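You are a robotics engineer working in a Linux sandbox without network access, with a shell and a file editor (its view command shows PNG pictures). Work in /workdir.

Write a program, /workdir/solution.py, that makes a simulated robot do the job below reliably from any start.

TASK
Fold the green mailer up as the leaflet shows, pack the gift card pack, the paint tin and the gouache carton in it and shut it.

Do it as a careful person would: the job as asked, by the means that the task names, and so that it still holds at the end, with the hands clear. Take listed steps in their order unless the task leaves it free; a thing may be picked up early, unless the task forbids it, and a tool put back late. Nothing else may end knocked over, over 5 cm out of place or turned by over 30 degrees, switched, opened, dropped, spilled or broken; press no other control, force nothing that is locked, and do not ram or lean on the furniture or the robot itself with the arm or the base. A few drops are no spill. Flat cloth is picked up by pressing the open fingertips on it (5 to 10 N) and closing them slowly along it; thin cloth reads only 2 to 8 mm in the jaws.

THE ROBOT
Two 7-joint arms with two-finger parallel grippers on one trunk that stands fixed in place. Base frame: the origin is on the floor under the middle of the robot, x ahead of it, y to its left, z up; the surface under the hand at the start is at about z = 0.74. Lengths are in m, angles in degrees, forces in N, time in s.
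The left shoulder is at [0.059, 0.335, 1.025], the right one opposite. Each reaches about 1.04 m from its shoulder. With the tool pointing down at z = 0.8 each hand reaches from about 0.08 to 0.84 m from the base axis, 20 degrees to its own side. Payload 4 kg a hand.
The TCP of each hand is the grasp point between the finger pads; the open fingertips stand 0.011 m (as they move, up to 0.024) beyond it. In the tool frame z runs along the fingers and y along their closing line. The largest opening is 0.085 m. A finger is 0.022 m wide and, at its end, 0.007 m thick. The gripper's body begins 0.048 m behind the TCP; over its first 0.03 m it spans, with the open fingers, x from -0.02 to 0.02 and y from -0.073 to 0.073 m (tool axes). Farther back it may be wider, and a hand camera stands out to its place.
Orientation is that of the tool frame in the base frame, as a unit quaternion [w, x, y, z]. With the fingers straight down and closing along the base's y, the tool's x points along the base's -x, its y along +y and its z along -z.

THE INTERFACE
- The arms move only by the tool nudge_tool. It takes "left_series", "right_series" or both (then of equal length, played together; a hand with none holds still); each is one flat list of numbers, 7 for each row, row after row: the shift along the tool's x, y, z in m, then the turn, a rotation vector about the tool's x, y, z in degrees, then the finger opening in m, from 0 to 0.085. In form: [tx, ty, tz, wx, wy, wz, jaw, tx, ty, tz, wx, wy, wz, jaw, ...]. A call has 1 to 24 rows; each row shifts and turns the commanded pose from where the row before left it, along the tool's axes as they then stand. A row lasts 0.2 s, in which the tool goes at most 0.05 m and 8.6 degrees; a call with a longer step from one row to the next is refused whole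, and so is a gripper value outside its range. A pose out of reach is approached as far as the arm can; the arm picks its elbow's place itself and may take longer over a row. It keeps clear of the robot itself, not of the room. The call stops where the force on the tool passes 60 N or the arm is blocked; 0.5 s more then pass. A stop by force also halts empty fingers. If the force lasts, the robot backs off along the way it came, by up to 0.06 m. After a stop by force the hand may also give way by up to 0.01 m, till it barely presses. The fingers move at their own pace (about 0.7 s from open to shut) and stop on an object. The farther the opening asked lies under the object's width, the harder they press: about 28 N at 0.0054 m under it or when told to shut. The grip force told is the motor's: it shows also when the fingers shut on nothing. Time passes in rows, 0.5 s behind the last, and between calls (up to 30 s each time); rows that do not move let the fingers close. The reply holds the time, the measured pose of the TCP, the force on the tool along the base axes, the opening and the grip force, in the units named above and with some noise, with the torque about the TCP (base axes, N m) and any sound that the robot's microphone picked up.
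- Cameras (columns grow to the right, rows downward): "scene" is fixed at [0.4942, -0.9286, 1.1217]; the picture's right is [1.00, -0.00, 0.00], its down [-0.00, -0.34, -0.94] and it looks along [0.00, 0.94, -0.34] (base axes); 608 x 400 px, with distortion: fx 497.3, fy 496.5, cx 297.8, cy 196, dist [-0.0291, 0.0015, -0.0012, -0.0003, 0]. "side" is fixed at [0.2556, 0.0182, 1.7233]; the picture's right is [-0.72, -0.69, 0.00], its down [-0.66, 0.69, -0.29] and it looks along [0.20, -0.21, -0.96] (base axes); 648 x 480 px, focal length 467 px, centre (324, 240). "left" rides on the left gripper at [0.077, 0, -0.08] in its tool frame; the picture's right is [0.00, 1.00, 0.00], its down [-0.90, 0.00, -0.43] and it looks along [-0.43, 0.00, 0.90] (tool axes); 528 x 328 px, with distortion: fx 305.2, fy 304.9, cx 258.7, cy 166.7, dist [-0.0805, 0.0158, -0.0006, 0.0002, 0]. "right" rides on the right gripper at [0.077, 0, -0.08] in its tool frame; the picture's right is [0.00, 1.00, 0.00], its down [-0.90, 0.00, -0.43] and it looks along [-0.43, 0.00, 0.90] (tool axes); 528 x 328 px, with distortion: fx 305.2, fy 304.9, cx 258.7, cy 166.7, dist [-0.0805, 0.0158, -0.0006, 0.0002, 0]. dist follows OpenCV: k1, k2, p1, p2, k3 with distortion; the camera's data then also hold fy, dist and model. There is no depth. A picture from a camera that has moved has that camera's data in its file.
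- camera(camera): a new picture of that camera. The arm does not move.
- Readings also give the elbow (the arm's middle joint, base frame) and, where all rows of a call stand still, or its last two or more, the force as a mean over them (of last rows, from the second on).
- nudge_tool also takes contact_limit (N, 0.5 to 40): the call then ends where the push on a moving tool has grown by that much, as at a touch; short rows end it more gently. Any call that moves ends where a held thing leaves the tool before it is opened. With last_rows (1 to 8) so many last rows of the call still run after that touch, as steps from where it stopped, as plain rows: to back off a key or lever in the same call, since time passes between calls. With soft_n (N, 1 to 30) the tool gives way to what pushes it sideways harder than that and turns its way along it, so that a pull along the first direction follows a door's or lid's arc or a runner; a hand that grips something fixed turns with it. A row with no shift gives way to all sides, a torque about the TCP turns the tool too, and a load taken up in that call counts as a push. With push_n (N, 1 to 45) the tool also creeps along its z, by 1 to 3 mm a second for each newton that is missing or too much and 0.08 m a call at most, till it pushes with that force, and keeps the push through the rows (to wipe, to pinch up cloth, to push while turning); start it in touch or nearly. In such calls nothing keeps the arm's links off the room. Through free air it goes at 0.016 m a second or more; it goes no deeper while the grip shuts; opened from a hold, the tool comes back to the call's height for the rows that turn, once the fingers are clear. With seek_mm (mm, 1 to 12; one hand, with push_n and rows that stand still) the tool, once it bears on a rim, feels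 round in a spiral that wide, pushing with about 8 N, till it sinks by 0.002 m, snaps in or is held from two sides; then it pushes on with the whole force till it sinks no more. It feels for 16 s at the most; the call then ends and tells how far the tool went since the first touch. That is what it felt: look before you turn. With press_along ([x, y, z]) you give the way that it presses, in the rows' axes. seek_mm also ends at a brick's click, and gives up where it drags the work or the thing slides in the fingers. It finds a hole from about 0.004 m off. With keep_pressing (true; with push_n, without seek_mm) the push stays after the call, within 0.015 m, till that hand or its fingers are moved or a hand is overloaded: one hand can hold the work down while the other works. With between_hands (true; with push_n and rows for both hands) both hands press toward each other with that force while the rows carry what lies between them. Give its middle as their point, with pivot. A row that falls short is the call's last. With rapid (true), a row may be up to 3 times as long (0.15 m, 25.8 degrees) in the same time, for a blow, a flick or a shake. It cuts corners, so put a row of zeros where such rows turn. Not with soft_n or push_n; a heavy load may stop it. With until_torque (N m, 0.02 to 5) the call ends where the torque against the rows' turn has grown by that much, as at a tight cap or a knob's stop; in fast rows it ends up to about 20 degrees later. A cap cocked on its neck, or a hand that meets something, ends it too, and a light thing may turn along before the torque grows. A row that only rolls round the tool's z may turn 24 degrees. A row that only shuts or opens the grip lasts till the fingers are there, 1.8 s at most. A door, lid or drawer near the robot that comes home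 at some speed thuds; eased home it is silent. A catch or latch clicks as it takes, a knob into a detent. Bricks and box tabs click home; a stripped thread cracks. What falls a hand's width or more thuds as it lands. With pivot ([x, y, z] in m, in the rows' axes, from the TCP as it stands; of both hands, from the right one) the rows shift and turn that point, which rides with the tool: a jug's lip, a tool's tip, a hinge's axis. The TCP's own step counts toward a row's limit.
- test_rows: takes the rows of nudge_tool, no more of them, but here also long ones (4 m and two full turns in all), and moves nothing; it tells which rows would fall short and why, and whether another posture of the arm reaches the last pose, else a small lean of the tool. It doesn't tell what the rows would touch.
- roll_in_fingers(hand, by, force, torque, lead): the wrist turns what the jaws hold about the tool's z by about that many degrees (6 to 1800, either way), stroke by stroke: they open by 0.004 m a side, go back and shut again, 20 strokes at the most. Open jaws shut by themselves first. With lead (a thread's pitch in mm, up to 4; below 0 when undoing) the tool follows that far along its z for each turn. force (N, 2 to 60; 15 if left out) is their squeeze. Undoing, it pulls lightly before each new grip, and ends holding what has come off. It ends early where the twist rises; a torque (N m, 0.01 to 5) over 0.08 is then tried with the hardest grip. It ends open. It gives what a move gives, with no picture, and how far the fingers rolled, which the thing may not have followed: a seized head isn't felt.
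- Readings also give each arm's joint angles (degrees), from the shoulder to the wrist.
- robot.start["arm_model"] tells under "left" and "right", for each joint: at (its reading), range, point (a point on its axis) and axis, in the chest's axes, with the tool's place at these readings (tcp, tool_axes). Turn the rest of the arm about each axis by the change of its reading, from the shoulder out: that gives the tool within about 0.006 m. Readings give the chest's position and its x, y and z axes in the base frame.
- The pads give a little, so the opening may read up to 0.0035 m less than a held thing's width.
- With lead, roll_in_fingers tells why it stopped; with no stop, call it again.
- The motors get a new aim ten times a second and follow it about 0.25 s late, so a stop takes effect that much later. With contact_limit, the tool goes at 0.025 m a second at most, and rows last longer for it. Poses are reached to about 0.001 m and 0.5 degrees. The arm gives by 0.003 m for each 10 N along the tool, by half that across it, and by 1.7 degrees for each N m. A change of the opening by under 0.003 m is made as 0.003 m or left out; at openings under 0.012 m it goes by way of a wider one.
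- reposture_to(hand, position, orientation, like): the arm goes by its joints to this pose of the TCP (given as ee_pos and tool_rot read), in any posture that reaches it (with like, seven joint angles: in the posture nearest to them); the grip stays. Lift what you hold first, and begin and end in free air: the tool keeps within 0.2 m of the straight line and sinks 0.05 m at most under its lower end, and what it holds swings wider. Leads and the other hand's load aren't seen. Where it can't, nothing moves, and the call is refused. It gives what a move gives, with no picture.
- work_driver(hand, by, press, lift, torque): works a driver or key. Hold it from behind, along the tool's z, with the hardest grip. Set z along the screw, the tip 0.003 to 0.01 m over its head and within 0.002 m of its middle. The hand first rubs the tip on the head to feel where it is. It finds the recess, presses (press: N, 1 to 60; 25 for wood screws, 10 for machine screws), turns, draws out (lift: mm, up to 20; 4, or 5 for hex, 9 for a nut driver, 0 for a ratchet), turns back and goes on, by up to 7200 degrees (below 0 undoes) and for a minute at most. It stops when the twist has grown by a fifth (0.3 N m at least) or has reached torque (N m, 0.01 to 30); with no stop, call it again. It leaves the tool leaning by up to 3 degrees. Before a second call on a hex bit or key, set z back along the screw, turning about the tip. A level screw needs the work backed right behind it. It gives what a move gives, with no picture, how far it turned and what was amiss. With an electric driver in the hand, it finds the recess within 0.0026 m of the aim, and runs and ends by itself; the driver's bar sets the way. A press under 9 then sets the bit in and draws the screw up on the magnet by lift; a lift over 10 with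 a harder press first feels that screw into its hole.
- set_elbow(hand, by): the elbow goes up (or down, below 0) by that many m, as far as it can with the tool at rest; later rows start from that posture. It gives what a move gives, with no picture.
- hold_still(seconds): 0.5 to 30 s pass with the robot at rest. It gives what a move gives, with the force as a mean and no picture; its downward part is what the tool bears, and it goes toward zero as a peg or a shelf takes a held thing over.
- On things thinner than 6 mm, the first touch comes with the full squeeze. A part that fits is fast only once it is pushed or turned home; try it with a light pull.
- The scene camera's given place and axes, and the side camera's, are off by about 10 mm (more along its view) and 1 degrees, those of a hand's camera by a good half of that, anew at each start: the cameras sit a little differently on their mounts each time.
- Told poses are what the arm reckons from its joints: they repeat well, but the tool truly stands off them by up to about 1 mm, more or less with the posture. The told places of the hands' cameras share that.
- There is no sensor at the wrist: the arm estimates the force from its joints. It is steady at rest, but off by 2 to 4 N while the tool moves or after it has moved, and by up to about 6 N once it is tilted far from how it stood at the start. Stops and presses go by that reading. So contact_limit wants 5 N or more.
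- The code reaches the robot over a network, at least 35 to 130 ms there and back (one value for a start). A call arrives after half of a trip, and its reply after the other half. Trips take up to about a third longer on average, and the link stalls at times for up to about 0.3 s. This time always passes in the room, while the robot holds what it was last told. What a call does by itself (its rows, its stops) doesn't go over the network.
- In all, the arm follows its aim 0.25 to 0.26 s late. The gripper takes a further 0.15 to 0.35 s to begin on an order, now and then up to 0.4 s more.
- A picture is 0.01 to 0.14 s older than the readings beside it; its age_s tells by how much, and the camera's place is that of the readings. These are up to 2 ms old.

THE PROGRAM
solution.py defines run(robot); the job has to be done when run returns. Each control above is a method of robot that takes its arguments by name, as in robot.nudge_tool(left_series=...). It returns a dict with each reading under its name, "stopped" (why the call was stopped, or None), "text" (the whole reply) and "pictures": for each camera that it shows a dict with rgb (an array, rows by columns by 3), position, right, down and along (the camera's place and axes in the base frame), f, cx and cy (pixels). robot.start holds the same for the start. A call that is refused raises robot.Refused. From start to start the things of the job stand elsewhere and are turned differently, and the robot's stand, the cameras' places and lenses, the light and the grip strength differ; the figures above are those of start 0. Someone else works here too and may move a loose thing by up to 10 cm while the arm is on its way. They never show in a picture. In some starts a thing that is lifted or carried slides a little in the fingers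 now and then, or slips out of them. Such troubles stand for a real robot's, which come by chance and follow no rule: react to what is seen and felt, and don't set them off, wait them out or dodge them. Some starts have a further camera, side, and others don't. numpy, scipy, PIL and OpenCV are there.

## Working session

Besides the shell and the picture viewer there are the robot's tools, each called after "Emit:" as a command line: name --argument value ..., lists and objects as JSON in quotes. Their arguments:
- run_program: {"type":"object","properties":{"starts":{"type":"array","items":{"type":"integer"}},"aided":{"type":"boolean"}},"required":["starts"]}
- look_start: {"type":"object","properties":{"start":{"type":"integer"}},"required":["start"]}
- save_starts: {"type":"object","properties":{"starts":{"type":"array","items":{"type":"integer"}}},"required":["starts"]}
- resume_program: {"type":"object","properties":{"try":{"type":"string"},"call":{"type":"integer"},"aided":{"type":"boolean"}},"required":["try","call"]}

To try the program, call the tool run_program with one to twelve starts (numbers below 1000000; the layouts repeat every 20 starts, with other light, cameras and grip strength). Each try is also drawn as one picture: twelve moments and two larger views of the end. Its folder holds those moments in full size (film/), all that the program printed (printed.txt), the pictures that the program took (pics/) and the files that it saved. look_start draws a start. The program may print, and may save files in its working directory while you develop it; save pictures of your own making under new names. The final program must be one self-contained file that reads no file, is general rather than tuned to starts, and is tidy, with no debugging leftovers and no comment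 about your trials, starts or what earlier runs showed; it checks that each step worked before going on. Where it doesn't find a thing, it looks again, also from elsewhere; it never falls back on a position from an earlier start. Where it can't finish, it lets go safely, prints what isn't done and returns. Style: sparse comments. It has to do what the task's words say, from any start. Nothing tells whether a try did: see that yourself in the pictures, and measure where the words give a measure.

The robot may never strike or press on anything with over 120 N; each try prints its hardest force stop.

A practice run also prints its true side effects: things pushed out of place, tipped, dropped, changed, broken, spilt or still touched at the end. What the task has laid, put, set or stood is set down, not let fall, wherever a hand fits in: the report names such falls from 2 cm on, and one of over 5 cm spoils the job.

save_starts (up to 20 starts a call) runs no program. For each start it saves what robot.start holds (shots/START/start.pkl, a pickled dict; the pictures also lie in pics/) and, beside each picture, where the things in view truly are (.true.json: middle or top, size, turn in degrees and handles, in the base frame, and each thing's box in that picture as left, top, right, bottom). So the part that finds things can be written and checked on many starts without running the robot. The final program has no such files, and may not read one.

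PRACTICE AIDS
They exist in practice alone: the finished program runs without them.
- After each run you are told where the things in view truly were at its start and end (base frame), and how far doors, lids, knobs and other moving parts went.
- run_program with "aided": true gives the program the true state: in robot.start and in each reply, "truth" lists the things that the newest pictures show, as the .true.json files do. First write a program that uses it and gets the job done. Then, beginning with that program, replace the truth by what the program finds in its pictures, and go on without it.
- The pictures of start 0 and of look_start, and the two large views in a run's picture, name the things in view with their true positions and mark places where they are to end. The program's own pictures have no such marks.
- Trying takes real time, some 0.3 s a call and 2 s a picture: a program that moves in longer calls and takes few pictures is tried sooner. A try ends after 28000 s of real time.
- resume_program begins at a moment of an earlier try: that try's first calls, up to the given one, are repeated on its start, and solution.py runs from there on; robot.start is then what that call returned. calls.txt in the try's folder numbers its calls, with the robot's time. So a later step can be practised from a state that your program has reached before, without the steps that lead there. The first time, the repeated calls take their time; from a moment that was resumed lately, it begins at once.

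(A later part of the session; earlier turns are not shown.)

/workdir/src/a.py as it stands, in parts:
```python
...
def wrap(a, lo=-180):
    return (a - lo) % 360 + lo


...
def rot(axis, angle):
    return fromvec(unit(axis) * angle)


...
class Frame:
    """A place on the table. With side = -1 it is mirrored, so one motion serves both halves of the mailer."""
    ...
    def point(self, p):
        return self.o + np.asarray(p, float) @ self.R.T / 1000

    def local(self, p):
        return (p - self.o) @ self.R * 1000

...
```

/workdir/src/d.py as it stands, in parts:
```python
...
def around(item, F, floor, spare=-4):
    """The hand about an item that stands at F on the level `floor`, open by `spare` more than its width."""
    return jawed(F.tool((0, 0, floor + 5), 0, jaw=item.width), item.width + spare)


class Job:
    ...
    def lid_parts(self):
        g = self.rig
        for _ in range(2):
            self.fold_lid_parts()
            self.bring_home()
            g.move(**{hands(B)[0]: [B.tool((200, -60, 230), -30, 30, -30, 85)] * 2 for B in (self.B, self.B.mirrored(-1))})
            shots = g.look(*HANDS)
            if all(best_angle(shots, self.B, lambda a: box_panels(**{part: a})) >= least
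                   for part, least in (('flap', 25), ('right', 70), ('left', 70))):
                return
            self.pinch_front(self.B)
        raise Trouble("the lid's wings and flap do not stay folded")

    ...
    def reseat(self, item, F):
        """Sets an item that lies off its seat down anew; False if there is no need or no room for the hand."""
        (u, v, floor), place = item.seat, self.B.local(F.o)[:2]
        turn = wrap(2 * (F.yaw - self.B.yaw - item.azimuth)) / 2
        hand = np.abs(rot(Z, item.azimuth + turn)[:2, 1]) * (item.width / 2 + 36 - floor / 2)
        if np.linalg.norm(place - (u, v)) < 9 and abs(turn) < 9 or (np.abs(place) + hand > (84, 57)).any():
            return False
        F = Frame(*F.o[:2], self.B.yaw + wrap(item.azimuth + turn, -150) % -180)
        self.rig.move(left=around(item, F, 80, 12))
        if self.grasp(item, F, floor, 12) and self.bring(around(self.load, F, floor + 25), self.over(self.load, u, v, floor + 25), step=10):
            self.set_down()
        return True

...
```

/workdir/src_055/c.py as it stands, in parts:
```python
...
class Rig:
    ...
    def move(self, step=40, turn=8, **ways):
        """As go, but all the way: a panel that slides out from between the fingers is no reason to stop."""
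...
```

```bash
cd /workdir && cat src/b.py; cat src/debug.py; cat mk.py; cat dev/dry2.py
```

```text
# ---------------------------------------------------------------- seeing

GREEN = 0.3


class Shot:
    """A hand camera's picture. `mount` corrects that camera's place (mm) and axes (degrees)."""

    def __init__(self, picture, mount):
        self.data, self.mount = picture, mount
        self.rgb = np.asarray(picture['rgb'], np.float32)
        r, g, b = np.moveaxis(cv2.GaussianBlur(self.rgb, (0, 0), 0.7), 2, 0)
        self.excess = g - (r + b) / 2
        self.green = np.log((g + 6) ** 2 / ((r + 6) * (b + 6))) * (g > r)

    def pixel(self, P, mount=None):
        c, m = self.data, self.mount if mount is None else mount
        R = np.array([c['right'], c['down'], c['along']], float)
        d = (P - np.array(c['position']) - m[:3] @ R / 1000) @ (fromvec(m[3:]) @ R).T
        depth = np.maximum(d[..., 2], 1e-3)
        x, y = d[..., 0] / depth, d[..., 1] / depth
        r2 = np.minimum(x * x + y * y, 2)
        k1, k2, p1, p2, k3 = c.get('dist', [0] * 5)
        k = 1 + r2 * (k1 + r2 * (k2 + r2 * k3))
        return np.stack([c['f'] * (x * k + 2 * p1 * x * y + p2 * (r2 + 2 * x * x)) + c['cx'],
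                         c.get('fy', c['f']) * (y * k + 2 * p2 * x * y + p1 * (r2 + 2 * y * y)) + c['cy']], -1)

    def inside(self, q, margin=1):
        return ((q >= margin) & (q < np.array(self.green.shape[::-1]) - margin)).all(-1)

    def plan(self, xs, ys, z=TABLE):
        """The picture as a map of the level z, rows along x and columns along y, and where it is valid."""
        q = self.pixel(np.stack(np.broadcast_arrays(xs[:, None], ys, z), -1)).astype(np.float32)
        return cv2.remap(self.rgb, q[..., 0], q[..., 1], cv2.INTER_LINEAR), self.inside(q)


def sample(image, q):
    return map_coordinates(image, [q[..., 1], q[..., 0]], order=1, mode='nearest')


def border(panel):
    """For each edge of the panel, points along it and its direction."""
    return [(np.linspace(a, b, 2 + int(np.linalg.norm(b - a) / 6))[:-1], unit(b - a))
            for a, b in zip(panel, np.roll(panel, -1, 0))]


def silhouette(shot, B, model):
    cover = np.zeros(shot.green.shape, np.float32)
    for panel in model:
        q = shot.pixel(B.point(np.vstack([run for run, _ in border(panel)])))
        cv2.fillPoly(cover, [np.int32(np.clip(q, -3000, 3000) * 8)], 1, shift=3)
    return cover


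def best_angle(shots, B, model_at):
    """The angle for which model_at(angle) agrees best with the green in the pictures."""
    return max(range(0, 130, 5), key=lambda a: sum((silhouette(s, B, model_at(a)) * ((s.green > GREEN) - 0.5)).sum() for s in shots))


def outline(shot, B, model):
    """Model points that lie on its outline in this picture, their pixels and the outward normals there."""
    cover = silhouette(shot, B, model)
    pts, ways = map(np.array, zip(*[(p, way) for panel in model for run, way in border(panel) for p in run[1:]]))
    q = shot.pixel(B.point(pts))
    t = shot.pixel(B.point(pts + ways)) - q
    n = t[:, ::-1] * [1, -1] / (np.linalg.norm(t, axis=1)[:, None] + 1e-9)
    ahead, behind = [sum(sample(cover, q + n * d) > 0.2 for d in ds) for ds in ((2.2, 4), (-2.2, -4))]
    ok = shot.inside(q, 5) & (np.abs(ahead - behind) == 2)
    return pts[ok], q[ok], (n * np.sign(behind - ahead)[:, None])[ok]


def edges(shot, B, model, reach):
    """Where the green ends within `reach` pixels of the outline, and the number of places looked at."""
    pts, q, n = outline(shot, B, model)
    t, k = np.arange(-reach - 3, reach + 3.1, 0.5), np.arange(len(q))
    line = q[:, None] + n[:, None] * t[:, None]
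    g = sample(shot.green, line)
    before, after = g[:, :-12], g[:, 12:]
    fall = (g[:, 4:-8] - g[:, 8:-4]) * (before > np.maximum(after + 0.25, GREEN)) * (after < GREEN)
    i = np.argmax(fall * (1 - 0.3 * np.abs(t[6:-6]) / reach), 1)
    window = sample(shot.excess, line)[k[:, None], i[:, None] + np.arange(13)]
    high, low = window[:, :2].mean(1, keepdims=True), window[:, -2:].mean(1, keepdims=True)
    q = q + n * (t[i] - 0.25 + np.clip((window - low) / np.maximum(high - low, 1), 0, 1).sum(1) / 2)[:, None]
    ok = (fall[k, i] > 0.08) & shot.inside(q, 4)
    return pts[ok], q[ok], n[ok], len(k)


def fit(shots, B, model, mounts=()):
    """Refines B, and the camera mounts given, till the outline lies on the edges seen; also the share that does."""
    prior = np.r_[0.01, 0.01, 0.01, 1, np.tile([0.025] * 3 + [1.6] * 3, len(mounts))]

    def shifted(x):
        return Frame(B.o[0] + x[0] / 1000, B.o[1] + x[1] / 1000, B.yaw + x[2])

    def gaps(x):
        change = {id(m): x[4 + 6 * i:10 + 6 * i] for i, m in enumerate(mounts)}
        return x[3] + np.concatenate([
            ((s.pixel(shifted(x).point(pts), s.mount + change.get(id(s.mount), 0)) - q) * n).sum(1)
            for s, (pts, q, n, _) in zip(shots, seen)])

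    for reach in (18, 12, 7, 4, 4):
        seen = [edges(s, B, model, reach) for s in shots]
        x = np.zeros(len(prior))
        r = gaps(x)
        if len(r) < 15:
            return B, 0
        J = np.array([(gaps(d * 0.01) - r) / 0.01 for d in np.eye(len(x))]).T
        for _ in range(8):
            w = 1 / (1 + ((r + J @ x) * 5 / reach) ** 2)
            x = -np.linalg.solve(J.T @ (J * w[:, None]) + np.diag(prior),
                                 J.T @ (w * r) + prior * np.r_[np.zeros(4), np.ravel(mounts)])
        r, B = gaps(x), shifted(x)
        for i, m in enumerate(mounts):
            m += x[4 + 6 * i:10 + 6 * i]
    return B, (np.abs(r) < 1.8).sum() / sum(looked for *_, looked in seen)


def search(shots, B, model, span, turn):
    """The frame within span (mm) and turn (degrees) of B at which the model lies most on green."""
    dots = []
    for panel in model:
        middle = panel.mean(0)
        axes = np.linalg.svd(panel - middle)[2][:2]
        flat, k = np.float32((panel - middle) @ axes.T), np.arange(-300., 300, 20)
        dots += [middle + [a, b] @ axes for a in k for b in k if cv2.pointPolygonTest(flat, (a, b), False) > 0]
    k = np.linspace(-span, span, 27) / 1000
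    shifts, yaws = np.stack(np.meshgrid(k, k, 0), -1).reshape(-1, 1, 3), B.yaw + np.arange(-turn, turn + 1, 4)
    score = np.zeros((len(yaws), len(shifts)))
    for s in shots:
        gain = cv2.GaussianBlur(np.float32(s.green > GREEN), (0, 0), 3) - 0.4
        for row, yaw in zip(score, yaws):
            q = s.pixel(Frame(*B.o[:2], yaw).point(dots) + shifts)
            ok = s.inside(q)
            q = (q * ok[..., None]).astype(int)
            row += (gain[q[..., 1], q[..., 0]] * ok).sum(1)
    i, j = np.unravel_index(score.argmax(), score.shape)
    return Frame(*(B.o + shifts[j, 0])[:2], wrap(yaws[i]))


def table_edge(shots):
    """x of the table's near edge: the farthest of the long lines that run across in front of the robot."""
    xs, ys, steps = np.arange(0.12, 0.42, 0.001), np.arange(-0.5, 0.4, 0.004), []
    for s in shots:
        im, ok = s.plan(xs, ys)
        im = np.log(cv2.blur(im, (5, 1)) + 10)
        steps.append(np.where(ok[4:] & ok[:-4], np.linalg.norm(im[4:] - im[:-4], axis=2), np.nan))
    line = np.array([np.nanmedian(row) if np.isfinite(row).sum() > 100 else 0 for row in np.hstack(steps)])
    strong = np.flatnonzero(line > 0.12)
    if not len(strong):
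        return None
    near = slice(max(strong[-1] - 8, 0), strong[-1] + 3)
    return np.average(xs[2:-2][near], weights=line[near] ** 2)


def gap_to_blank(B, points):
    shape = np.float32(BLANK[0][:, :2])
    return np.array([-cv2.pointPolygonTest(shape, (u, v), True) for u, v, _ in B.local(points)])


def clutter(shots, B, edge):
    """Points of the table at which the views agree that something stands beside the blank."""
    xs, ys = np.arange(edge + 0.02, 0.9, 0.003), np.arange(-0.62, 0.3, 0.003)
    busy, seen = np.zeros((2, len(xs), len(ys)))
    for s in shots:
        im, ok = s.plan(xs, ys)
        grey = cv2.GaussianBlur(im.mean(2), (0, 0), 0.7)
        ok = cv2.erode(np.uint8(ok & (grey > 60)), np.ones((5, 5))) > 0
        contrast = cv2.morphologyEx(np.log(grey + 10), cv2.MORPH_GRADIENT, np.ones((3, 3)))
        busy += ok & (cv2.dilate(contrast, np.ones((3, 3))) > 0.09)
        seen += ok
    solid = cv2.erode(np.uint8((seen >= 2) & (busy > 0.7 * seen)), np.ones((4, 4)))
    i, j = 3 * np.array(np.nonzero(solid[::3, ::3]))
    points = np.c_[xs[i], ys[j], np.full(len(i), TABLE)]
    return points[gap_to_blank(B, points) > 14]


# Sizes in mm. `patch` is the part that has the telling colour (brightness, red/green, green/blue as logarithms).
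# `seat` is where its underside belongs in the mailer, and `azimuth` the way its length runs there.
Item = namedtuple('Item', 'name length width tall seat azimuth patch colour')
GOODS = (
    Item('gouache carton', 92, 26, 19, (-31, 2, THICK), -90, (92, 26),
         lambda g, rg, gb: (gb > 0.22) & (rg < 0.42 * gb) & (rg > -0.1)),
    Item('paint tin', 72, 50, 17, (20, 2, THICK), -90, (72, 50),
         lambda g, rg, gb: (g < -0.28) & (g > -1.5) & (gb < -0.04) & (rg < 0.1)),
    Item('gift card pack', 85, 54, 16, (-3, -1, THICK + 19), 0, (24, 54),
         lambda g, rg, gb: (gb > 0.14) & (rg > 0.42 * gb) & (g > -1.2)))


def find_item(shot, item, around, span, floor):
    """The frame (u along its length) of the item standing at height `floor`, and how well it matches."""
    cell = 1.5
    xs, ys = [c + np.arange(-span - 60, span + 60, cell) / 1000 for c in around[:2]]
    im, ok = shot.plan(xs, ys, TABLE + (floor + 0.9 * item.tall) / 1000)
    plain = shot.rgb[(shot.green < GREEN / 2) & (shot.rgb.min(2) >= 0.7 * shot.rgb.max(2))]
    white = np.percentile(plain, 85, axis=0) + 1
    r, g, b = np.moveaxis(np.log(cv2.GaussianBlur(im, (0, 0), 0.8) / white + 0.03), 2, 0)
    mask = np.uint8(item.colour(g, r - g, g - b) & ok)
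    for contour in cv2.findContours(mask, cv2.RETR_EXTERNAL, cv2.CHAIN_APPROX_SIMPLE)[0]:
        if cv2.contourArea(contour) * cell ** 2 < 1.6 * item.patch[0] * item.patch[1]:
            cv2.fillPoly(mask, [contour], 1)
    k, best = np.arange(-42, 43) * cell, (0, *around[:2], -90)
    for yaw in range(-180, 0, 2):
        beyond = np.maximum(np.abs(k[:, None] * cosd(yaw) + k * sind(yaw)) - item.patch[0] / 2,
                            np.abs(k * cosd(yaw) - k[:, None] * sind(yaw)) - item.patch[1] / 2)
        core, whole = [np.clip((m - beyond) / cell + 0.5, 0, 1) for m in (0, 9)]
        kernel = core / core.sum() - (whole - core) / (whole - core).sum()
        score = cv2.filter2D(np.float32(mask), -1, kernel)
        i, j = np.unravel_index(score.argmax(), score.shape)
        best = max(best, (score[i, j], xs[i], ys[j], yaw))
    return Frame(*best[1:]), best[0]




# ======== development trace (not part of the final program)
import sys as _sys, re as _re, pickle as _pickle, copy as _copy
np.set_printoptions(suppress=True, linewidth=200)
RESUME = None
class _D:
    job = None; T = {}; fresh = {}; n = 0; log = {}; dry = False; tol = 4
def _p(o, loud=False):
    o = _re.sub(r'\[ ', '[', _re.sub(' +', ' ', o))
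    if _D.dry or loud: print(o)
    if not _D.dry:
        with open('trace.txt', 'a') as f: f.write(o + '\n')
def _where():
    f = _sys._getframe(1); out = []
    while f:
        if isinstance(f.f_locals.get('self'), Job) and not f.f_code.co_name.startswith(('_', '<', 'unmoved', 'box_at', 'watch')) and f.f_code.co_name != 'bring': out.append(f'{f.f_code.co_name}:{f.f_lineno}')
        f = f.f_back
    return out[0] if out else ''
def _truth():
    m = _D.T.get('green mailer'); B = _D.job.B
    if not m or B is None: return ''
    e = B.local(np.array(m['centre']))
    o = f"| box {e[0]:.0f},{e[1]:.0f},{wrap(m['yaw']-B.yaw):.0f}" + (f" tilt {m['tilt']}" if m.get('tilt') else '') + ' '
    return o + ' '.join(''.join(w[0] for w in k.split()) + f"={t['now']:.0f}" for k, t in sorted(_D.fresh.items()) if 'now' in t and abs(t['now']) > 1.5 and not (abs(t['now']-90) < _D.tol and ('wall' in k or 'ear' in k)))
def _goods():
    B = _D.job.B
    return ' '.join(f"{it.name[:4]} {np.round(B.local(np.array(t['centre']))).astype(int)} {wrap(t['yaw']-B.yaw):.0f} {t.get('tilt')}" for it in GOODS for t in [_D.T.get(it.name)] if t)
class _Spy:
    def __init__(s, robot): s.r = robot; s.start = robot.start; s.Refused = robot.Refused; s.take(robot.start); _D.dry = type(robot).__name__ == 'Fake'
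    def take(s, r):
        if r.get('truth'):
            _D.fresh = {t['name'].replace('green mailer ', ''): t for t in r['truth']}; _D.T.update(_D.fresh)
        return r
    def __getattr__(s, k):
        def call(**kw):
            _D.n += 1; r = s.take(getattr(s.r, k)(**kw))
            if k == 'nudge_tool':
                notes = [l[:150] for l in r['text'].split('\n') if not _re.match(r'(left_|right_|time|chest|stops so far|(left|right) joints allow)', l) and 'as was asked' not in l]
                if notes: _p(f'   NOTE {_D.n} {notes}')
            return r
        return call
def _keep():
    j = _D.job; g = j.rig
    if _D.dry: return
    st = dict(cmd={h: (p.tolist(), R.tolist(), float(w)) for h, (p, R, w) in g.cmd.items()}, aim={h: (p.tolist(), R.tolist(), float(w)) for h, (p, R, w) in g.aim.items()},
              steady=list(g.steady), mounts={h: m.tolist() for h, m in g.mounts.items()}, B=j.B and [float(x) for x in (*j.B.o[:2], j.B.yaw)], edge=j.edge and float(j.edge))
    _D.log[round(g.last['time'], 1)] = dict(state=st, start={**{k: v for k, v in g.last.items() if k != 'pictures'}, 'truth': list(_D.T.values()), 'pictures': {}})
    if _D.n % 10 == 0 or _D.n < 0: _dump()
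def _dump():
    if not _D.dry: _pickle.dump(_D.log, open('log.pkl', 'wb'))
_go = Rig.go
def _spy_go(self, *a, **kw):
    r = _go(self, *a, **kw); B = _D.job.B or Frame(0, 0, 0)
    o = f"[{_D.n}] t={self.last['time']:.1f} {_where()}"
    for h in HANDS:
        if h in kw or h in self.steady:
            p, R, w = self.pose(h); F = self.force(h) @ B.R; e = (p - self.aim[h].p) @ B.R * 1000
            o += f" | {h[0]}" + (f" {np.round(B.local(p + R[:, 2] * tip_reach(w))).astype(int)}" if h in kw else '') + (f" e={np.round(e).astype(int)}" if np.abs(e).max() > 2.5 else '') + (f" F={np.round(F).astype(int)}" if np.abs(F).max() > 4.5 else '') + f" w={w*1000:.1f}"
    if self.last['left_elbow'][1] > 0.42: o += f" ELBOW {self.last['left_elbow'][1]:.2f}"
    _p(o + ' ' + (_goods() if any(k in o for k in ('pick', 'bring_over', 'pack', 'grasp', 'set_down', 'look_in', 'reseat')) else _truth())); _keep()
    return r
Rig.go = _spy_go
_fit = fit
def fit(shots, B, model, mounts=()):
    F, q = _fit(shots, B, model, mounts); m = _D.T.get('green mailer')
    _p(f"   FIT {_where()} share {q:.2f} shift {np.round(B.local(F.o)[:2], 1)} {wrap(F.yaw-B.yaw):.1f}" + (f" truth-fit {np.round(F.local(np.array(m['centre']))[:2], 1)} {wrap(m['yaw']-F.yaw):.1f}" if m else '') + (f" {np.round(mounts, 1).tolist()}" if len(mounts) else ''))
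    return F, q
_find = find_item
def find_item(shot, item, around, span, floor):
    F, q = _find(shot, item, around, span, floor); t = _D.T.get(item.name)
    _p(f"   ITEM {_where()} {item.name} match {q:.2f} at {np.round(F.o[:2], 3)} {F.yaw}" + (f" truth-fit {np.round(F.local(np.array(t['centre'])), 1)} {wrap(2*(t['yaw']-F.yaw))/2:.0f} tilt {t.get('tilt')}" if t else ''))
    return F, q
_best = best_angle
def best_angle(*a):
    r = _best(*a); _p(f"   ANGLE {_where()} {r}"); return r
_close = Job.close_lid
def _spy_close(self):
    r = _close(self); _p(f"   PROUD {r:.1f}"); return r
Job.close_lid = _spy_close
_init = Job.__init__
def _spy_init(self, robot):
    _init(self, robot); _D.job = self; g = self.rig
    if RESUME:
        for k in ('cmd', 'aim'):
            for h, (p, R, w) in RESUME[k].items(): getattr(g, k)[h] = Pose(np.array(p), np.array(R), w)
        g.steady = set(RESUME['steady']); self.edge = RESUME['edge']; self.B = Frame(*RESUME['B']); self.clutter = np.array([[0.9, 0.9, TABLE]])
        for h in HANDS: g.mounts[h][:] = RESUME['mounts'][h]
Job.__init__ = _spy_init
SKIP = ()
for _k in SKIP: setattr(Job, _k, lambda self: None)
#EXTRA
_run = run
def run(robot):
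    try: _run(_Spy(robot))
    finally:
        _dump()
        if _D.job.B is not None: _p('END ' + _truth() + ' ' + _goods(), True)
#!/usr/bin/env python3
"""mk.py final | mk.py dbg [-x extra.py] [-r rundir time first_step]"""
import sys,pickle,glob,os
a=sys.argv[1:]
src=''.join(open(f'src/{k}.py').read() for k in 'abcd')
if a[0]!='final':
    dbg=open('src/debug.py').read()
    if '-x' in a: dbg=dbg.replace('#EXTRA',open(a[a.index('-x')+1]).read())
    if '-r' in a:
        run,t,first=a[a.index('-r')+1:][:3]; d=glob.glob(f'runs/*{run}')[0]; t=float(t)
        calls=[l.split() for l in open(d+'/calls.txt')]
        c=min([c for c in calls if c[3]=='nudge_tool'],key=lambda c:abs(float(c[1])-t)); print('try',os.path.basename(d),'call',c[0],c[1])
        L=pickle.load(open(d+'/log.pkl','rb')); k=min(L,key=lambda k:abs(k-float(c[1]))); assert abs(k-float(c[1]))<0.5,k
        import re
        names=re.findall(r'job\.(\w+)\)',src[src.index('def run('):src.index('for i, (_, step)')])
        dbg=dbg.replace('RESUME = None','RESUME = '+repr(L[k]['state'])).replace('SKIP = ()','SKIP = '+repr(names[:names.index(first)]))
        pickle.dump(L[k]['start'],open('v/resume.pkl','wb'))
    src+=dbg
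open('solution.py','w').write(src)
"""dry run of the whole program on layouts, with the seeing replaced by the truth"""
import sys,pickle,json,glob,io,contextlib,numpy as np,inspect
sys.path.insert(0,'dev'); import dry
src=''.join(open(f'src/{k}.py').read() for k in 'abcd'); dry.SRC=src.split('\n')
OB=pickle.load(open('v/ob.pkl','rb')); CAL=pickle.load(open('v/cal.pkl','rb'))
for i in map(int,sys.argv[1:]):
    ns={}; exec(src,ns); J=ns['Job']; Frame=ns['Frame']
    st=pickle.load(open(f'shots/{i}/start.pkl','rb')); T={}
    for p in glob.glob(f'shots/{i}/pics/*.true.json'):
        for t in json.load(open(p))['things']: T[t['name']]=t
    edge,P=OB[i]; dry.CL=P[::4]; dry.GOODS=[np.array(T[k]['centre']) for k in ('paint tin','gift card pack','gouache carton')]
    ns['search']=lambda *a:Frame(*CAL[i][1]); ns['fit']=lambda s,B,*a:(B,1); ns['table_edge']=lambda s:edge; ns['clutter']=lambda *a:P[::9]
    ns['find_item']=lambda s,it,*a:(Frame(*T[it.name]['centre'][:2],T[it.name]['yaw']),1)
    ns['Rig'].look=lambda s,*h:[None]*len(h); J.holds=J.grips=lambda *a,**k:True
    import os
    for k in os.environ.get('SKIP','').split(): setattr(J,k,lambda s:None)
    f=dry.Fake(st); out=f.out
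    f.out=lambda:{**out(),'text':'click click'}
    print('== layout',i,round(edge,3),file=sys.stderr)
    ns['run'](f); print(f.n,'calls',round(f.r['time']),'s',file=sys.stderr)
```

```bash
cd /workdir && python3 - <<'E'
s=open('src/d.py').read()
old=s[s.index("        (u, v, floor), place = item.seat, self.B.local(F.o)[:2]"):s.index("        self.rig.move(left=around(item, F, 80, 12))")]
new='''        (u, v, floor), place = item.seat, self.B.local(F.o)[:2]
        azimuth = wrap(2 * (F.yaw - self.B.yaw), -210) / 2
        hand = np.abs(rot(Z, azimuth)[:2, 1]) * (item.width / 2 + 36 - floor / 2)
        seated = np.linalg.norm(place - (u, v)) < 9 and abs(azimuth - item.azimuth) < 9
        if seated or azimuth > 30 or (np.abs(place) + hand > (84, 57)).any():
            return False
        F = Frame(*F.o[:2], self.B.yaw + azimuth)
'''
s=s.replace(old,new).replace("('right', 70), ('left', 70)","('right', 45), ('left', 45)")
open('src/d.py','w').write(s)
s=open('dev/dry2.py').read()
s=s.replace("    ns['find_item']=lambda s,it,*a:(Frame(*T[it.name]['centre'][:2],T[it.name]['yaw']),1)",
"""    ns['find_item']=lambda s,it,o,span,fl:(Frame(*T[it.name]['centre'][:2],T[it.name]['yaw']),1) if span!=70 else (Frame(*Frame(0.42,-0.21,-90).point(it.seat)[:2],it.azimuth-90),1)
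    ns['best_angle']=lambda *a:90""")
open('dev/dry2.py','w').write(s)
E
python3 dev/dry2.py 0 1 5 2>&1 | tail -40
```

```text
== layout 0 0.265
DRY 1 survey 546 g.move(**{h: [upright(x, y, z, az)] * 3 for h, (x, y, az) in {'right q7': 169.06}
DRY 65 lock_side 769 g.move(step=3, **{h: [astride(z, width + 3)] * 2}) {'hands 19-13': 0.011}
DRY 117 swing_panel 826 g.move(**{hand: [moved(drawn(fork(0, 70), 100), Z * 25), dra {'right q6': 110.408}
232 calls 457 s
== layout 1 0.264
DRY 1 survey 546 g.move(**{h: [upright(x, y, z, az)] * 3 for h, (x, y, az) in {'right q7': 169.06}
DRY 66 lock_side 769 g.move(step=3, **{h: [astride(z, width + 3)] * 2}) {'hands 19-13': 0.011}
DRY 67 lock_side 770 g.move(step=2, **{h: [jawed(astride(z, max(width - 6, 9.4)), {'hands 16-12': 0.012}
DRY 118 swing_panel 826 g.move(**{hand: [moved(drawn(fork(0, 70), 100), Z * 25), dra {'right q6': 110.491}
233 calls 461 s
== layout 5 0.316
DRY 1 survey 546 g.move(**{h: [upright(x, y, z, az)] * 3 for h, (x, y, az) in {'right q7': 169.06}
DRY 66 lock_side 769 g.move(step=3, **{h: [astride(z, width + 3)] * 2}) {'hands 19-13': 0.011}
DRY 118 swing_panel 826 g.move(**{hand: [moved(drawn(fork(0, 70), 100), Z * 25), dra {'right q6': 110.375}
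233 calls 461 s
The mailer is folded, packed and shut.
The mailer is folded, packed and shut.
The mailer is folded, packed and shut.
```

```bash
cd /workdir && ./mk.py dbg
```

```text
(no output)
```

Emit:
run_program --starts '[32,33,34,35]' --aided true

```text
start 32: the program ran to its end; ended at 545 s after 282 calls; force stops 0; side effects: none; picture: runs/058_start32/film.png
truly, at the start (base frame, m): green mailer middle [0.355, -0.195, 0.741], turned -75.0 degrees; gift card pack middle [0.411, 0.167, 0.752], turned -101.0 degrees; green mailer inside top [0.358, -0.194, 0.743], turned -75.0 degrees; paint tin middle [0.322, 0.181, 0.752], turned -96.0 degrees; gouache carton middle [0.493, 0.155, 0.753], turned -97.0 degrees; green mailer right back ear middle [0.463, -0.279, 0.741], turned to 0.0 degrees (shut 90.0, open 0.0); green mailer right lid wing middle [0.544, -0.249, 0.741], turned to 0.0 degrees (shut 90.0, open 0.0); green mailer back wall middle [0.437, -0.174, 0.741], turned to -0.0 degrees (shut 90.0, open 0.0); green mailer right outer wall middle [0.385, -0.311, 0.741], turned to -0.0 degrees (shut 90.0, open 0.0); green mailer lid middle [0.519, -0.152, 0.741], turned to -0.0 degrees (shut 90.0, open 0.0); green mailer right wall top middle [0.394, -0.345, 0.741], turned to 0.0 degrees (shut 90.0, open 0.0); green mailer right inner wall middle [0.402, -0.378, 0.741], turned to 0.0 degrees (shut 90.0, open 0.0); goods tray middle [0.406, 0.168, 0.745], turned -99.0 degrees; green mailer tuck flap middle [0.596, -0.132, 0.741], turned to -0.0 degrees (shut 90.0, open 0.0); green mailer right front ear middle [0.301, -0.322, 0.741], turned to -0.0 degrees (shut 90.0, open 0.0); green mailer left back ear middle [0.409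, -0.069, 0.741], turned to 0.0 degrees (shut 90.0, open 0.0)
truly, at the end (base frame, m): green mailer middle [0.422, -0.208, 0.741], turned -90.0 degrees; gift card pack middle [0.421, -0.203, 0.769], turned -90.0 degrees; green mailer inside top [0.426, -0.208, 0.743], turned -90.0 degrees; paint tin middle [0.427, -0.229, 0.751], turned -179.0 degrees; gouache carton middle [0.425, -0.17, 0.752], turned -178.0 degrees; green mailer left wall top middle [0.421, -0.123, 0.804], turned to 92.0 degrees (shut 90.0, open 0.0); green mailer left outer wall middle [0.421, -0.119, 0.773], turned to 89.6 degrees (shut 90.0, open 0.0); green mailer left front ear middle [0.391, -0.123, 0.772], turned to 89.5 degrees (shut 90.0, open 0.0); green mailer left inner wall middle [0.421, -0.127, 0.773], turned to 87.4 degrees (shut 90.0, open 0.0); green mailer left lid wing middle [0.422, -0.134, 0.779], turned to 97.1 degrees (shut 90.0, open 0.0); green mailer right wall top middle [0.423, -0.293, 0.805], turned to 89.3 degrees (shut 90.0, open 0.0); green mailer left back ear middle [0.451, -0.123, 0.771], turned to 89.5 degrees (shut 90.0, open 0.0); green mailer right front ear middle [0.392, -0.293, 0.772], turned to 89.5 degrees (shut 90.0, open 0.0); green mailer right outer wall middle [0.423, -0.297, 0.773], turned to 89.6 degrees (shut 90.0, open 0.0); green mailer right lid wing middle [0.424, -0.282, 0.779], turned to 96.4 degrees (shut 90.0, open 0.0); green mailer right inner wall middle [0.422, -0.289, 0.774], turned to 90.1 degrees (shut 90.0, open 0.0)
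truly, parts that move: green mailer right back ear turns from 90 (shut) to 0 (open) degrees: 0 at the start, -76.9 to 151 on the way, 89.5 at the end; green mailer right lid wing turns from 90 (shut) to 0 (open) degrees: 0 at the start, 0 to 172 on the way, 96.4 at the end; green mailer back wall turns from 90 (shut) to 0 (open) degrees: -0 at the start, -0 to 162 on the way, 91 at the end; green mailer right outer wall turns from 90 (shut) to 0 (open) degrees: -0 at the start, -0 to 90.4 on the way, 89.6 at the end; green mailer lid turns from 90 (shut) to 0 (open) degrees: -0 at the start, -59.7 to 91.5 on the way, 91.5 at the end; green mailer right wall top turns from 90 (shut) to 0 (open) degrees: 0 at the start, 0 to 98.1 on the way, 89.3 at the end; green mailer right inner wall turns from 90 (shut) to 0 (open) degrees: 0 at the start, 0 to 110 on the way, 90.1 at the end; green mailer tuck flap turns from 90 (shut) to 0 (open) degrees: -0 at the start, -0.5 to 108.2 on the way, 88.1 at the end
The mailer is folded, packed and shut.
END | box -2,2,0 llw=97 rlw=96 goua [-40 5 12] -88 0 pain [19 7 11] -89 0 gift [-7 1 29] 0 2

start 33: the program ran to its end; ended at 541 s after 288 calls; force stops 0; side effects: none; picture: runs/058_start33/film.png
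truly, at the start (base frame, m): green mailer middle [0.419, -0.145, 0.741], turned -150.0 degrees; gift card pack middle [0.393, 0.14, 0.752], turned -86.0 degrees; green mailer inside top [0.421, -0.148, 0.743], turned -150.0 degrees; paint tin middle [0.304, 0.13, 0.752], turned -81.0 degrees; gouache carton middle [0.476, 0.149, 0.753], turned -82.0 degrees; green mailer back wall middle [0.461, -0.219, 0.741], turned to -0.0 degrees (shut 90.0, open 0.0); goods tray middle [0.388, 0.14, 0.745], turned -84.0 degrees; green mailer left back ear middle [0.555, -0.164, 0.741], turned to 0.0 degrees (shut 90.0, open 0.0); green mailer lid middle [0.503, -0.292, 0.741], turned to -0.0 degrees (shut 90.0, open 0.0); green mailer left lid wing middle [0.59, -0.243, 0.741], turned to 0.0 degrees (shut 90.0, open 0.0); green mailer left outer wall middle [0.523, -0.086, 0.741], turned to -0.0 degrees (shut 90.0, open 0.0); green mailer right back ear middle [0.366, -0.272, 0.741], turned to 0.0 degrees (shut 90.0, open 0.0); green mailer right lid wing middle [0.415, -0.342, 0.741], turned to 0.0 degrees (shut 90.0, open 0.0); green mailer tuck flap middle [0.542, -0.362, 0.741], turned to -0.0 degrees (shut 90.0, open 0.0); green mailer left wall top middle [0.553, -0.068, 0.741], turned to 0.0 degrees (shut 90.0, open 0.0); green mailer left front ear middle [0.472, -0.018, 0.741], turned to -0.0 degrees (shut 90.0, open 0.0)
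truly, at the end (base frame, m): green mailer middle [0.424, -0.207, 0.741], turned -89.0 degrees; gift card pack middle [0.422, -0.205, 0.769], turned -89.0 degrees; green mailer inside top [0.428, -0.207, 0.743], turned -89.0 degrees; paint tin middle [0.424, -0.227, 0.751], turned -179.0 degrees; gouache carton middle [0.423, -0.169, 0.752], turned -178.0 degrees; green mailer left wall top middle [0.423, -0.121, 0.804], turned to 92.8 degrees (shut 90.0, open 0.0); green mailer left outer wall middle [0.423, -0.118, 0.773], turned to 89.6 degrees (shut 90.0, open 0.0); green mailer left front ear middle [0.393, -0.122, 0.772], turned to 89.5 degrees (shut 90.0, open 0.0); green mailer left inner wall middle [0.423, -0.125, 0.773], turned to 86.5 degrees (shut 90.0, open 0.0); green mailer right wall top middle [0.425, -0.292, 0.805], turned to 89.9 degrees (shut 90.0, open 0.0); green mailer left back ear middle [0.453, -0.121, 0.771], turned to 89.5 degrees (shut 90.0, open 0.0); green mailer right front ear middle [0.394, -0.292, 0.772], turned to 89.5 degrees (shut 90.0, open 0.0); green mailer right outer wall middle [0.425, -0.295, 0.773], turned to 89.6 degrees (shut 90.0, open 0.0); green mailer right lid wing middle [0.426, -0.28, 0.779], turned to 98.2 degrees (shut 90.0, open 0.0); green mailer right inner wall middle [0.425, -0.288, 0.774], turned to 89.4 degrees (shut 90.0, open 0.0); green mailer right back ear middle [0.454, -0.291, 0.771], turned to 89.5 degrees (shut 90.0, open 0.0)
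truly, parts that move: green mailer back wall turns from 90 (shut) to 0 (open) degrees: -0 at the start, -0 to 162.2 on the way, 90.8 at the end; green mailer left back ear turns from 90 (shut) to 0 (open) degrees: 0 at the start, -77.4 to 155.8 on the way, 89.5 at the end; green mailer lid turns from 90 (shut) to 0 (open) degrees: -0 at the start, -59.8 to 91.5 on the way, 91.5 at the end; green mailer left lid wing turns from 90 (shut) to 0 (open) degrees: 0 at the start, 0 to 168.2 on the way, 96.3 at the end; green mailer left outer wall turns from 90 (shut) to 0 (open) degrees: -0 at the start, -0 to 90.4 on the way, 89.6 at the end; green mailer right back ear turns from 90 (shut) to 0 (open) degrees: 0 at the start, -77.4 to 155.1 on the way, 89.5 at the end; green mailer right lid wing turns from 90 (shut) to 0 (open) degrees: 0 at the start, 0 to 172 on the way, 98.2 at the end; green mailer tuck flap turns from 90 (shut) to 0 (open) degrees: -0 at the start, -0.5 to 106 on the way, 88.1 at the end
The mailer is folded, packed and shut.
END | box -3,4,1 llw=96 rlw=98 goua [-41 3 12] -88 0 pain [17 4 11] -89 0 gift [-5 2 29] 1 2

start 34: the program ran to its end; ended at 551 s after 291 calls; force stops 0; side effects: none; picture: runs/058_start34/film.png
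truly, at the start (base frame, m): green mailer middle [0.484, -0.192, 0.741], turned -160.0 degrees; gift card pack middle [0.507, 0.187, 0.752], turned -87.0 degrees; green mailer inside top [0.485, -0.196, 0.743], turned -160.0 degrees; paint tin middle [0.417, 0.179, 0.752], turned -82.0 degrees; gouache carton middle [0.589, 0.195, 0.753], turned -83.0 degrees; goods tray middle [0.502, 0.187, 0.745], turned -85.0 degrees; green mailer back wall middle [0.513, -0.272, 0.741], turned to -0.0 degrees (shut 90.0, open 0.0); green mailer front wall middle [0.455, -0.111, 0.741], turned to 0.0 degrees (shut 90.0, open 0.0); green mailer left outer wall middle [0.597, -0.151, 0.741], turned to -0.0 degrees (shut 90.0, open 0.0); green mailer left back ear middle [0.615, -0.234, 0.741], turned to 0.0 degrees (shut 90.0, open 0.0); green mailer left front ear middle [0.558, -0.076, 0.741], turned to -0.0 degrees (shut 90.0, open 0.0); green mailer left wall top middle [0.63, -0.14, 0.741], turned to 0.0 degrees (shut 90.0, open 0.0); green mailer right outer wall middle [0.371, -0.232, 0.741], turned to -0.0 degrees (shut 90.0, open 0.0); green mailer right back ear middle [0.41, -0.307, 0.741], turned to 0.0 degrees (shut 90.0, open 0.0); green mailer right front ear middle [0.353, -0.149, 0.741], turned to -0.0 degrees (shut 90.0, open 0.0); green mailer left inner wall middle [0.662, -0.128, 0.741], turned to 0.0 degrees (shut 90.0, open 0.0)
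truly, at the end (base frame, m): green mailer middle [0.422, -0.211, 0.741], turned -90.0 degrees; gift card pack middle [0.421, -0.21, 0.769], turned -90.0 degrees; green mailer inside top [0.426, -0.211, 0.743], turned -90.0 degrees; paint tin middle [0.425, -0.233, 0.751], turned -179.0 degrees; gouache carton middle [0.425, -0.175, 0.752], turned -178.0 degrees; green mailer left wall top middle [0.422, -0.126, 0.804], turned to 92.9 degrees (shut 90.0, open 0.0); green mailer left outer wall middle [0.422, -0.123, 0.773], turned to 89.6 degrees (shut 90.0, open 0.0); green mailer right wall top middle [0.423, -0.297, 0.804], turned to 92.0 degrees (shut 90.0, open 0.0); green mailer left front ear middle [0.391, -0.126, 0.772], turned to 89.5 degrees (shut 90.0, open 0.0); green mailer left inner wall middle [0.422, -0.13, 0.773], turned to 86.5 degrees (shut 90.0, open 0.0); green mailer left lid wing middle [0.423, -0.138, 0.779], turned to 98.3 degrees (shut 90.0, open 0.0); green mailer left back ear middle [0.451, -0.126, 0.771], turned to 89.5 degrees (shut 90.0, open 0.0); green mailer right front ear middle [0.392, -0.297, 0.772], turned to 89.5 degrees (shut 90.0, open 0.0); green mailer right outer wall middle [0.423, -0.3, 0.773], turned to 89.6 degrees (shut 90.0, open 0.0); green mailer right lid wing middle [0.424, -0.286, 0.779], turned to 96.9 degrees (shut 90.0, open 0.0); green mailer right inner wall middle [0.423, -0.293, 0.773], turned to 87.3 degrees (shut 90.0, open 0.0)
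truly, parts that move: green mailer back wall turns from 90 (shut) to 0 (open) degrees: -0 at the start, -0 to 162 on the way, 90.8 at the end; green mailer front wall turns from 90 (shut) to 0 (open) degrees: 0 at the start, 0 to 102.6 on the way, 89.3 at the end; green mailer left outer wall turns from 90 (shut) to 0 (open) degrees: -0 at the start, -0 to 90.4 on the way, 89.6 at the end; green mailer left back ear turns from 90 (shut) to 0 (open) degrees: 0 at the start, -76.7 to 155.8 on the way, 89.5 at the end; green mailer left front ear turns from 90 (shut) to 0 (open) degrees: -0 at the start, -0 to 155.5 on the way, 89.5 at the end; green mailer left wall top turns from 90 (shut) to 0 (open) degrees: 0 at the start, 0 to 99 on the way, 92.9 at the end; green mailer right outer wall turns from 90 (shut) to 0 (open) degrees: -0 at the start, -0 to 90.4 on the way, 89.6 at the end; green mailer right back ear turns from 90 (shut) to 0 (open) degrees: 0 at the start, -76.7 to 157.1 on the way, 89.5 at the end
The mailer is folded, packed and shut.
END | box 1,2,0 llw=98 rlw=97 goua [-35 5 12] -88 0 pain [23 5 11] -89 0 gift [0 1 29] 0 2

start 35: the program ran to its end; ended at 536 s after 281 calls; force stops 0; side effects: none; picture: runs/058_start35/film.png
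truly, at the start (base frame, m): green mailer middle [0.455, -0.055, 0.741], turned -56.0 degrees; gift card pack middle [0.478, 0.287, 0.752], turned -93.0 degrees; green mailer inside top [0.458, -0.052, 0.743], turned -56.0 degrees; paint tin middle [0.388, 0.288, 0.752], turned -88.0 degrees; gouache carton middle [0.561, 0.286, 0.753], turned -89.0 degrees; green mailer front wall middle [0.384, -0.102, 0.741], turned to 0.0 degrees (shut 90.0, open 0.0); green mailer right outer wall middle [0.522, -0.154, 0.741], turned to -0.0 degrees (shut 90.0, open 0.0); green mailer right front ear middle [0.446, -0.192, 0.741], turned to -0.0 degrees (shut 90.0, open 0.0); green mailer back wall middle [0.525, -0.007, 0.741], turned to -0.0 degrees (shut 90.0, open 0.0); green mailer right wall top middle [0.541, -0.183, 0.741], turned to 0.0 degrees (shut 90.0, open 0.0); green mailer right back ear middle [0.585, -0.098, 0.741], turned to 0.0 degrees (shut 90.0, open 0.0); green mailer left front ear middle [0.324, -0.012, 0.741], turned to -0.0 degrees (shut 90.0, open 0.0); goods tray middle [0.473, 0.287, 0.745], turned -91.0 degrees; green mailer left outer wall middle [0.387, 0.045, 0.741], turned to -0.0 degrees (shut 90.0, open 0.0); green mailer right inner wall middle [0.561, -0.211, 0.741], turned to 0.0 degrees (shut 90.0, open 0.0); green mailer left back ear middle [0.463, 0.082, 0.741], turned to 0.0 degrees (shut 90.0, open 0.0)
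truly, at the end (base frame, m): green mailer middle [0.423, -0.206, 0.741], turned -90.0 degrees; gift card pack middle [0.422, -0.203, 0.769], turned -91.0 degrees; green mailer inside top [0.427, -0.205, 0.743], turned -90.0 degrees; paint tin middle [0.425, -0.227, 0.751], turned -180.0 degrees; gouache carton middle [0.424, -0.168, 0.752], turned -178.0 degrees; green mailer left wall top middle [0.422, -0.12, 0.804], turned to 93.2 degrees (shut 90.0, open 0.0); green mailer left outer wall middle [0.422, -0.117, 0.773], turned to 89.6 degrees (shut 90.0, open 0.0); green mailer left front ear middle [0.392, -0.121, 0.772], turned to 89.5 degrees (shut 90.0, open 0.0); green mailer left lid wing middle [0.424, -0.131, 0.779], turned to 96.2 degrees (shut 90.0, open 0.0); green mailer left inner wall middle [0.422, -0.124, 0.773], turned to 86.1 degrees (shut 90.0, open 0.0); green mailer left back ear middle [0.452, -0.12, 0.771], turned to 89.5 degrees (shut 90.0, open 0.0); green mailer right wall top middle [0.424, -0.291, 0.805], turned to 89.4 degrees (shut 90.0, open 0.0); green mailer right front ear middle [0.393, -0.291, 0.772], turned to 89.5 degrees (shut 90.0, open 0.0); green mailer right outer wall middle [0.424, -0.294, 0.773], turned to 89.6 degrees (shut 90.0, open 0.0); green mailer right lid wing middle [0.425, -0.28, 0.779], turned to 95.8 degrees (shut 90.0, open 0.0); green mailer right inner wall middle [0.423, -0.287, 0.774], turned to 89.9 degrees (shut 90.0, open 0.0)
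truly, parts that move: green mailer front wall turns from 90 (shut) to 0 (open) degrees: 0 at the start, 0 to 104.8 on the way, 89.3 at the end; green mailer right outer wall turns from 90 (shut) to 0 (open) degrees: -0 at the start, -0 to 90.4 on the way, 89.6 at the end; green mailer right front ear turns from 90 (shut) to 0 (open) degrees: -0 at the start, -0 to 159.5 on the way, 89.5 at the end; green mailer back wall turns from 90 (shut) to 0 (open) degrees: -0 at the start, -0 to 161.8 on the way, 90.8 at the end; green mailer right wall top turns from 90 (shut) to 0 (open) degrees: 0 at the start, 0 to 99.1 on the way, 89.4 at the end; green mailer right back ear turns from 90 (shut) to 0 (open) degrees: 0 at the start, -76 to 148.2 on the way, 89.5 at the end; green mailer left front ear turns from 90 (shut) to 0 (open) degrees: -0 at the start, -0 to 157.9 on the way, 89.5 at the end; green mailer left outer wall turns from 90 (shut) to 0 (open) degrees: -0 at the start, -0 to 90.4 on the way, 89.6 at the end
The mailer is folded, packed and shut.
END | box -4,3,0 llw=96 rlw=96 goua [-42 4 12] -88 0 pain [17 5 11] -90 0 gift [-7 2 29] -1 2
```

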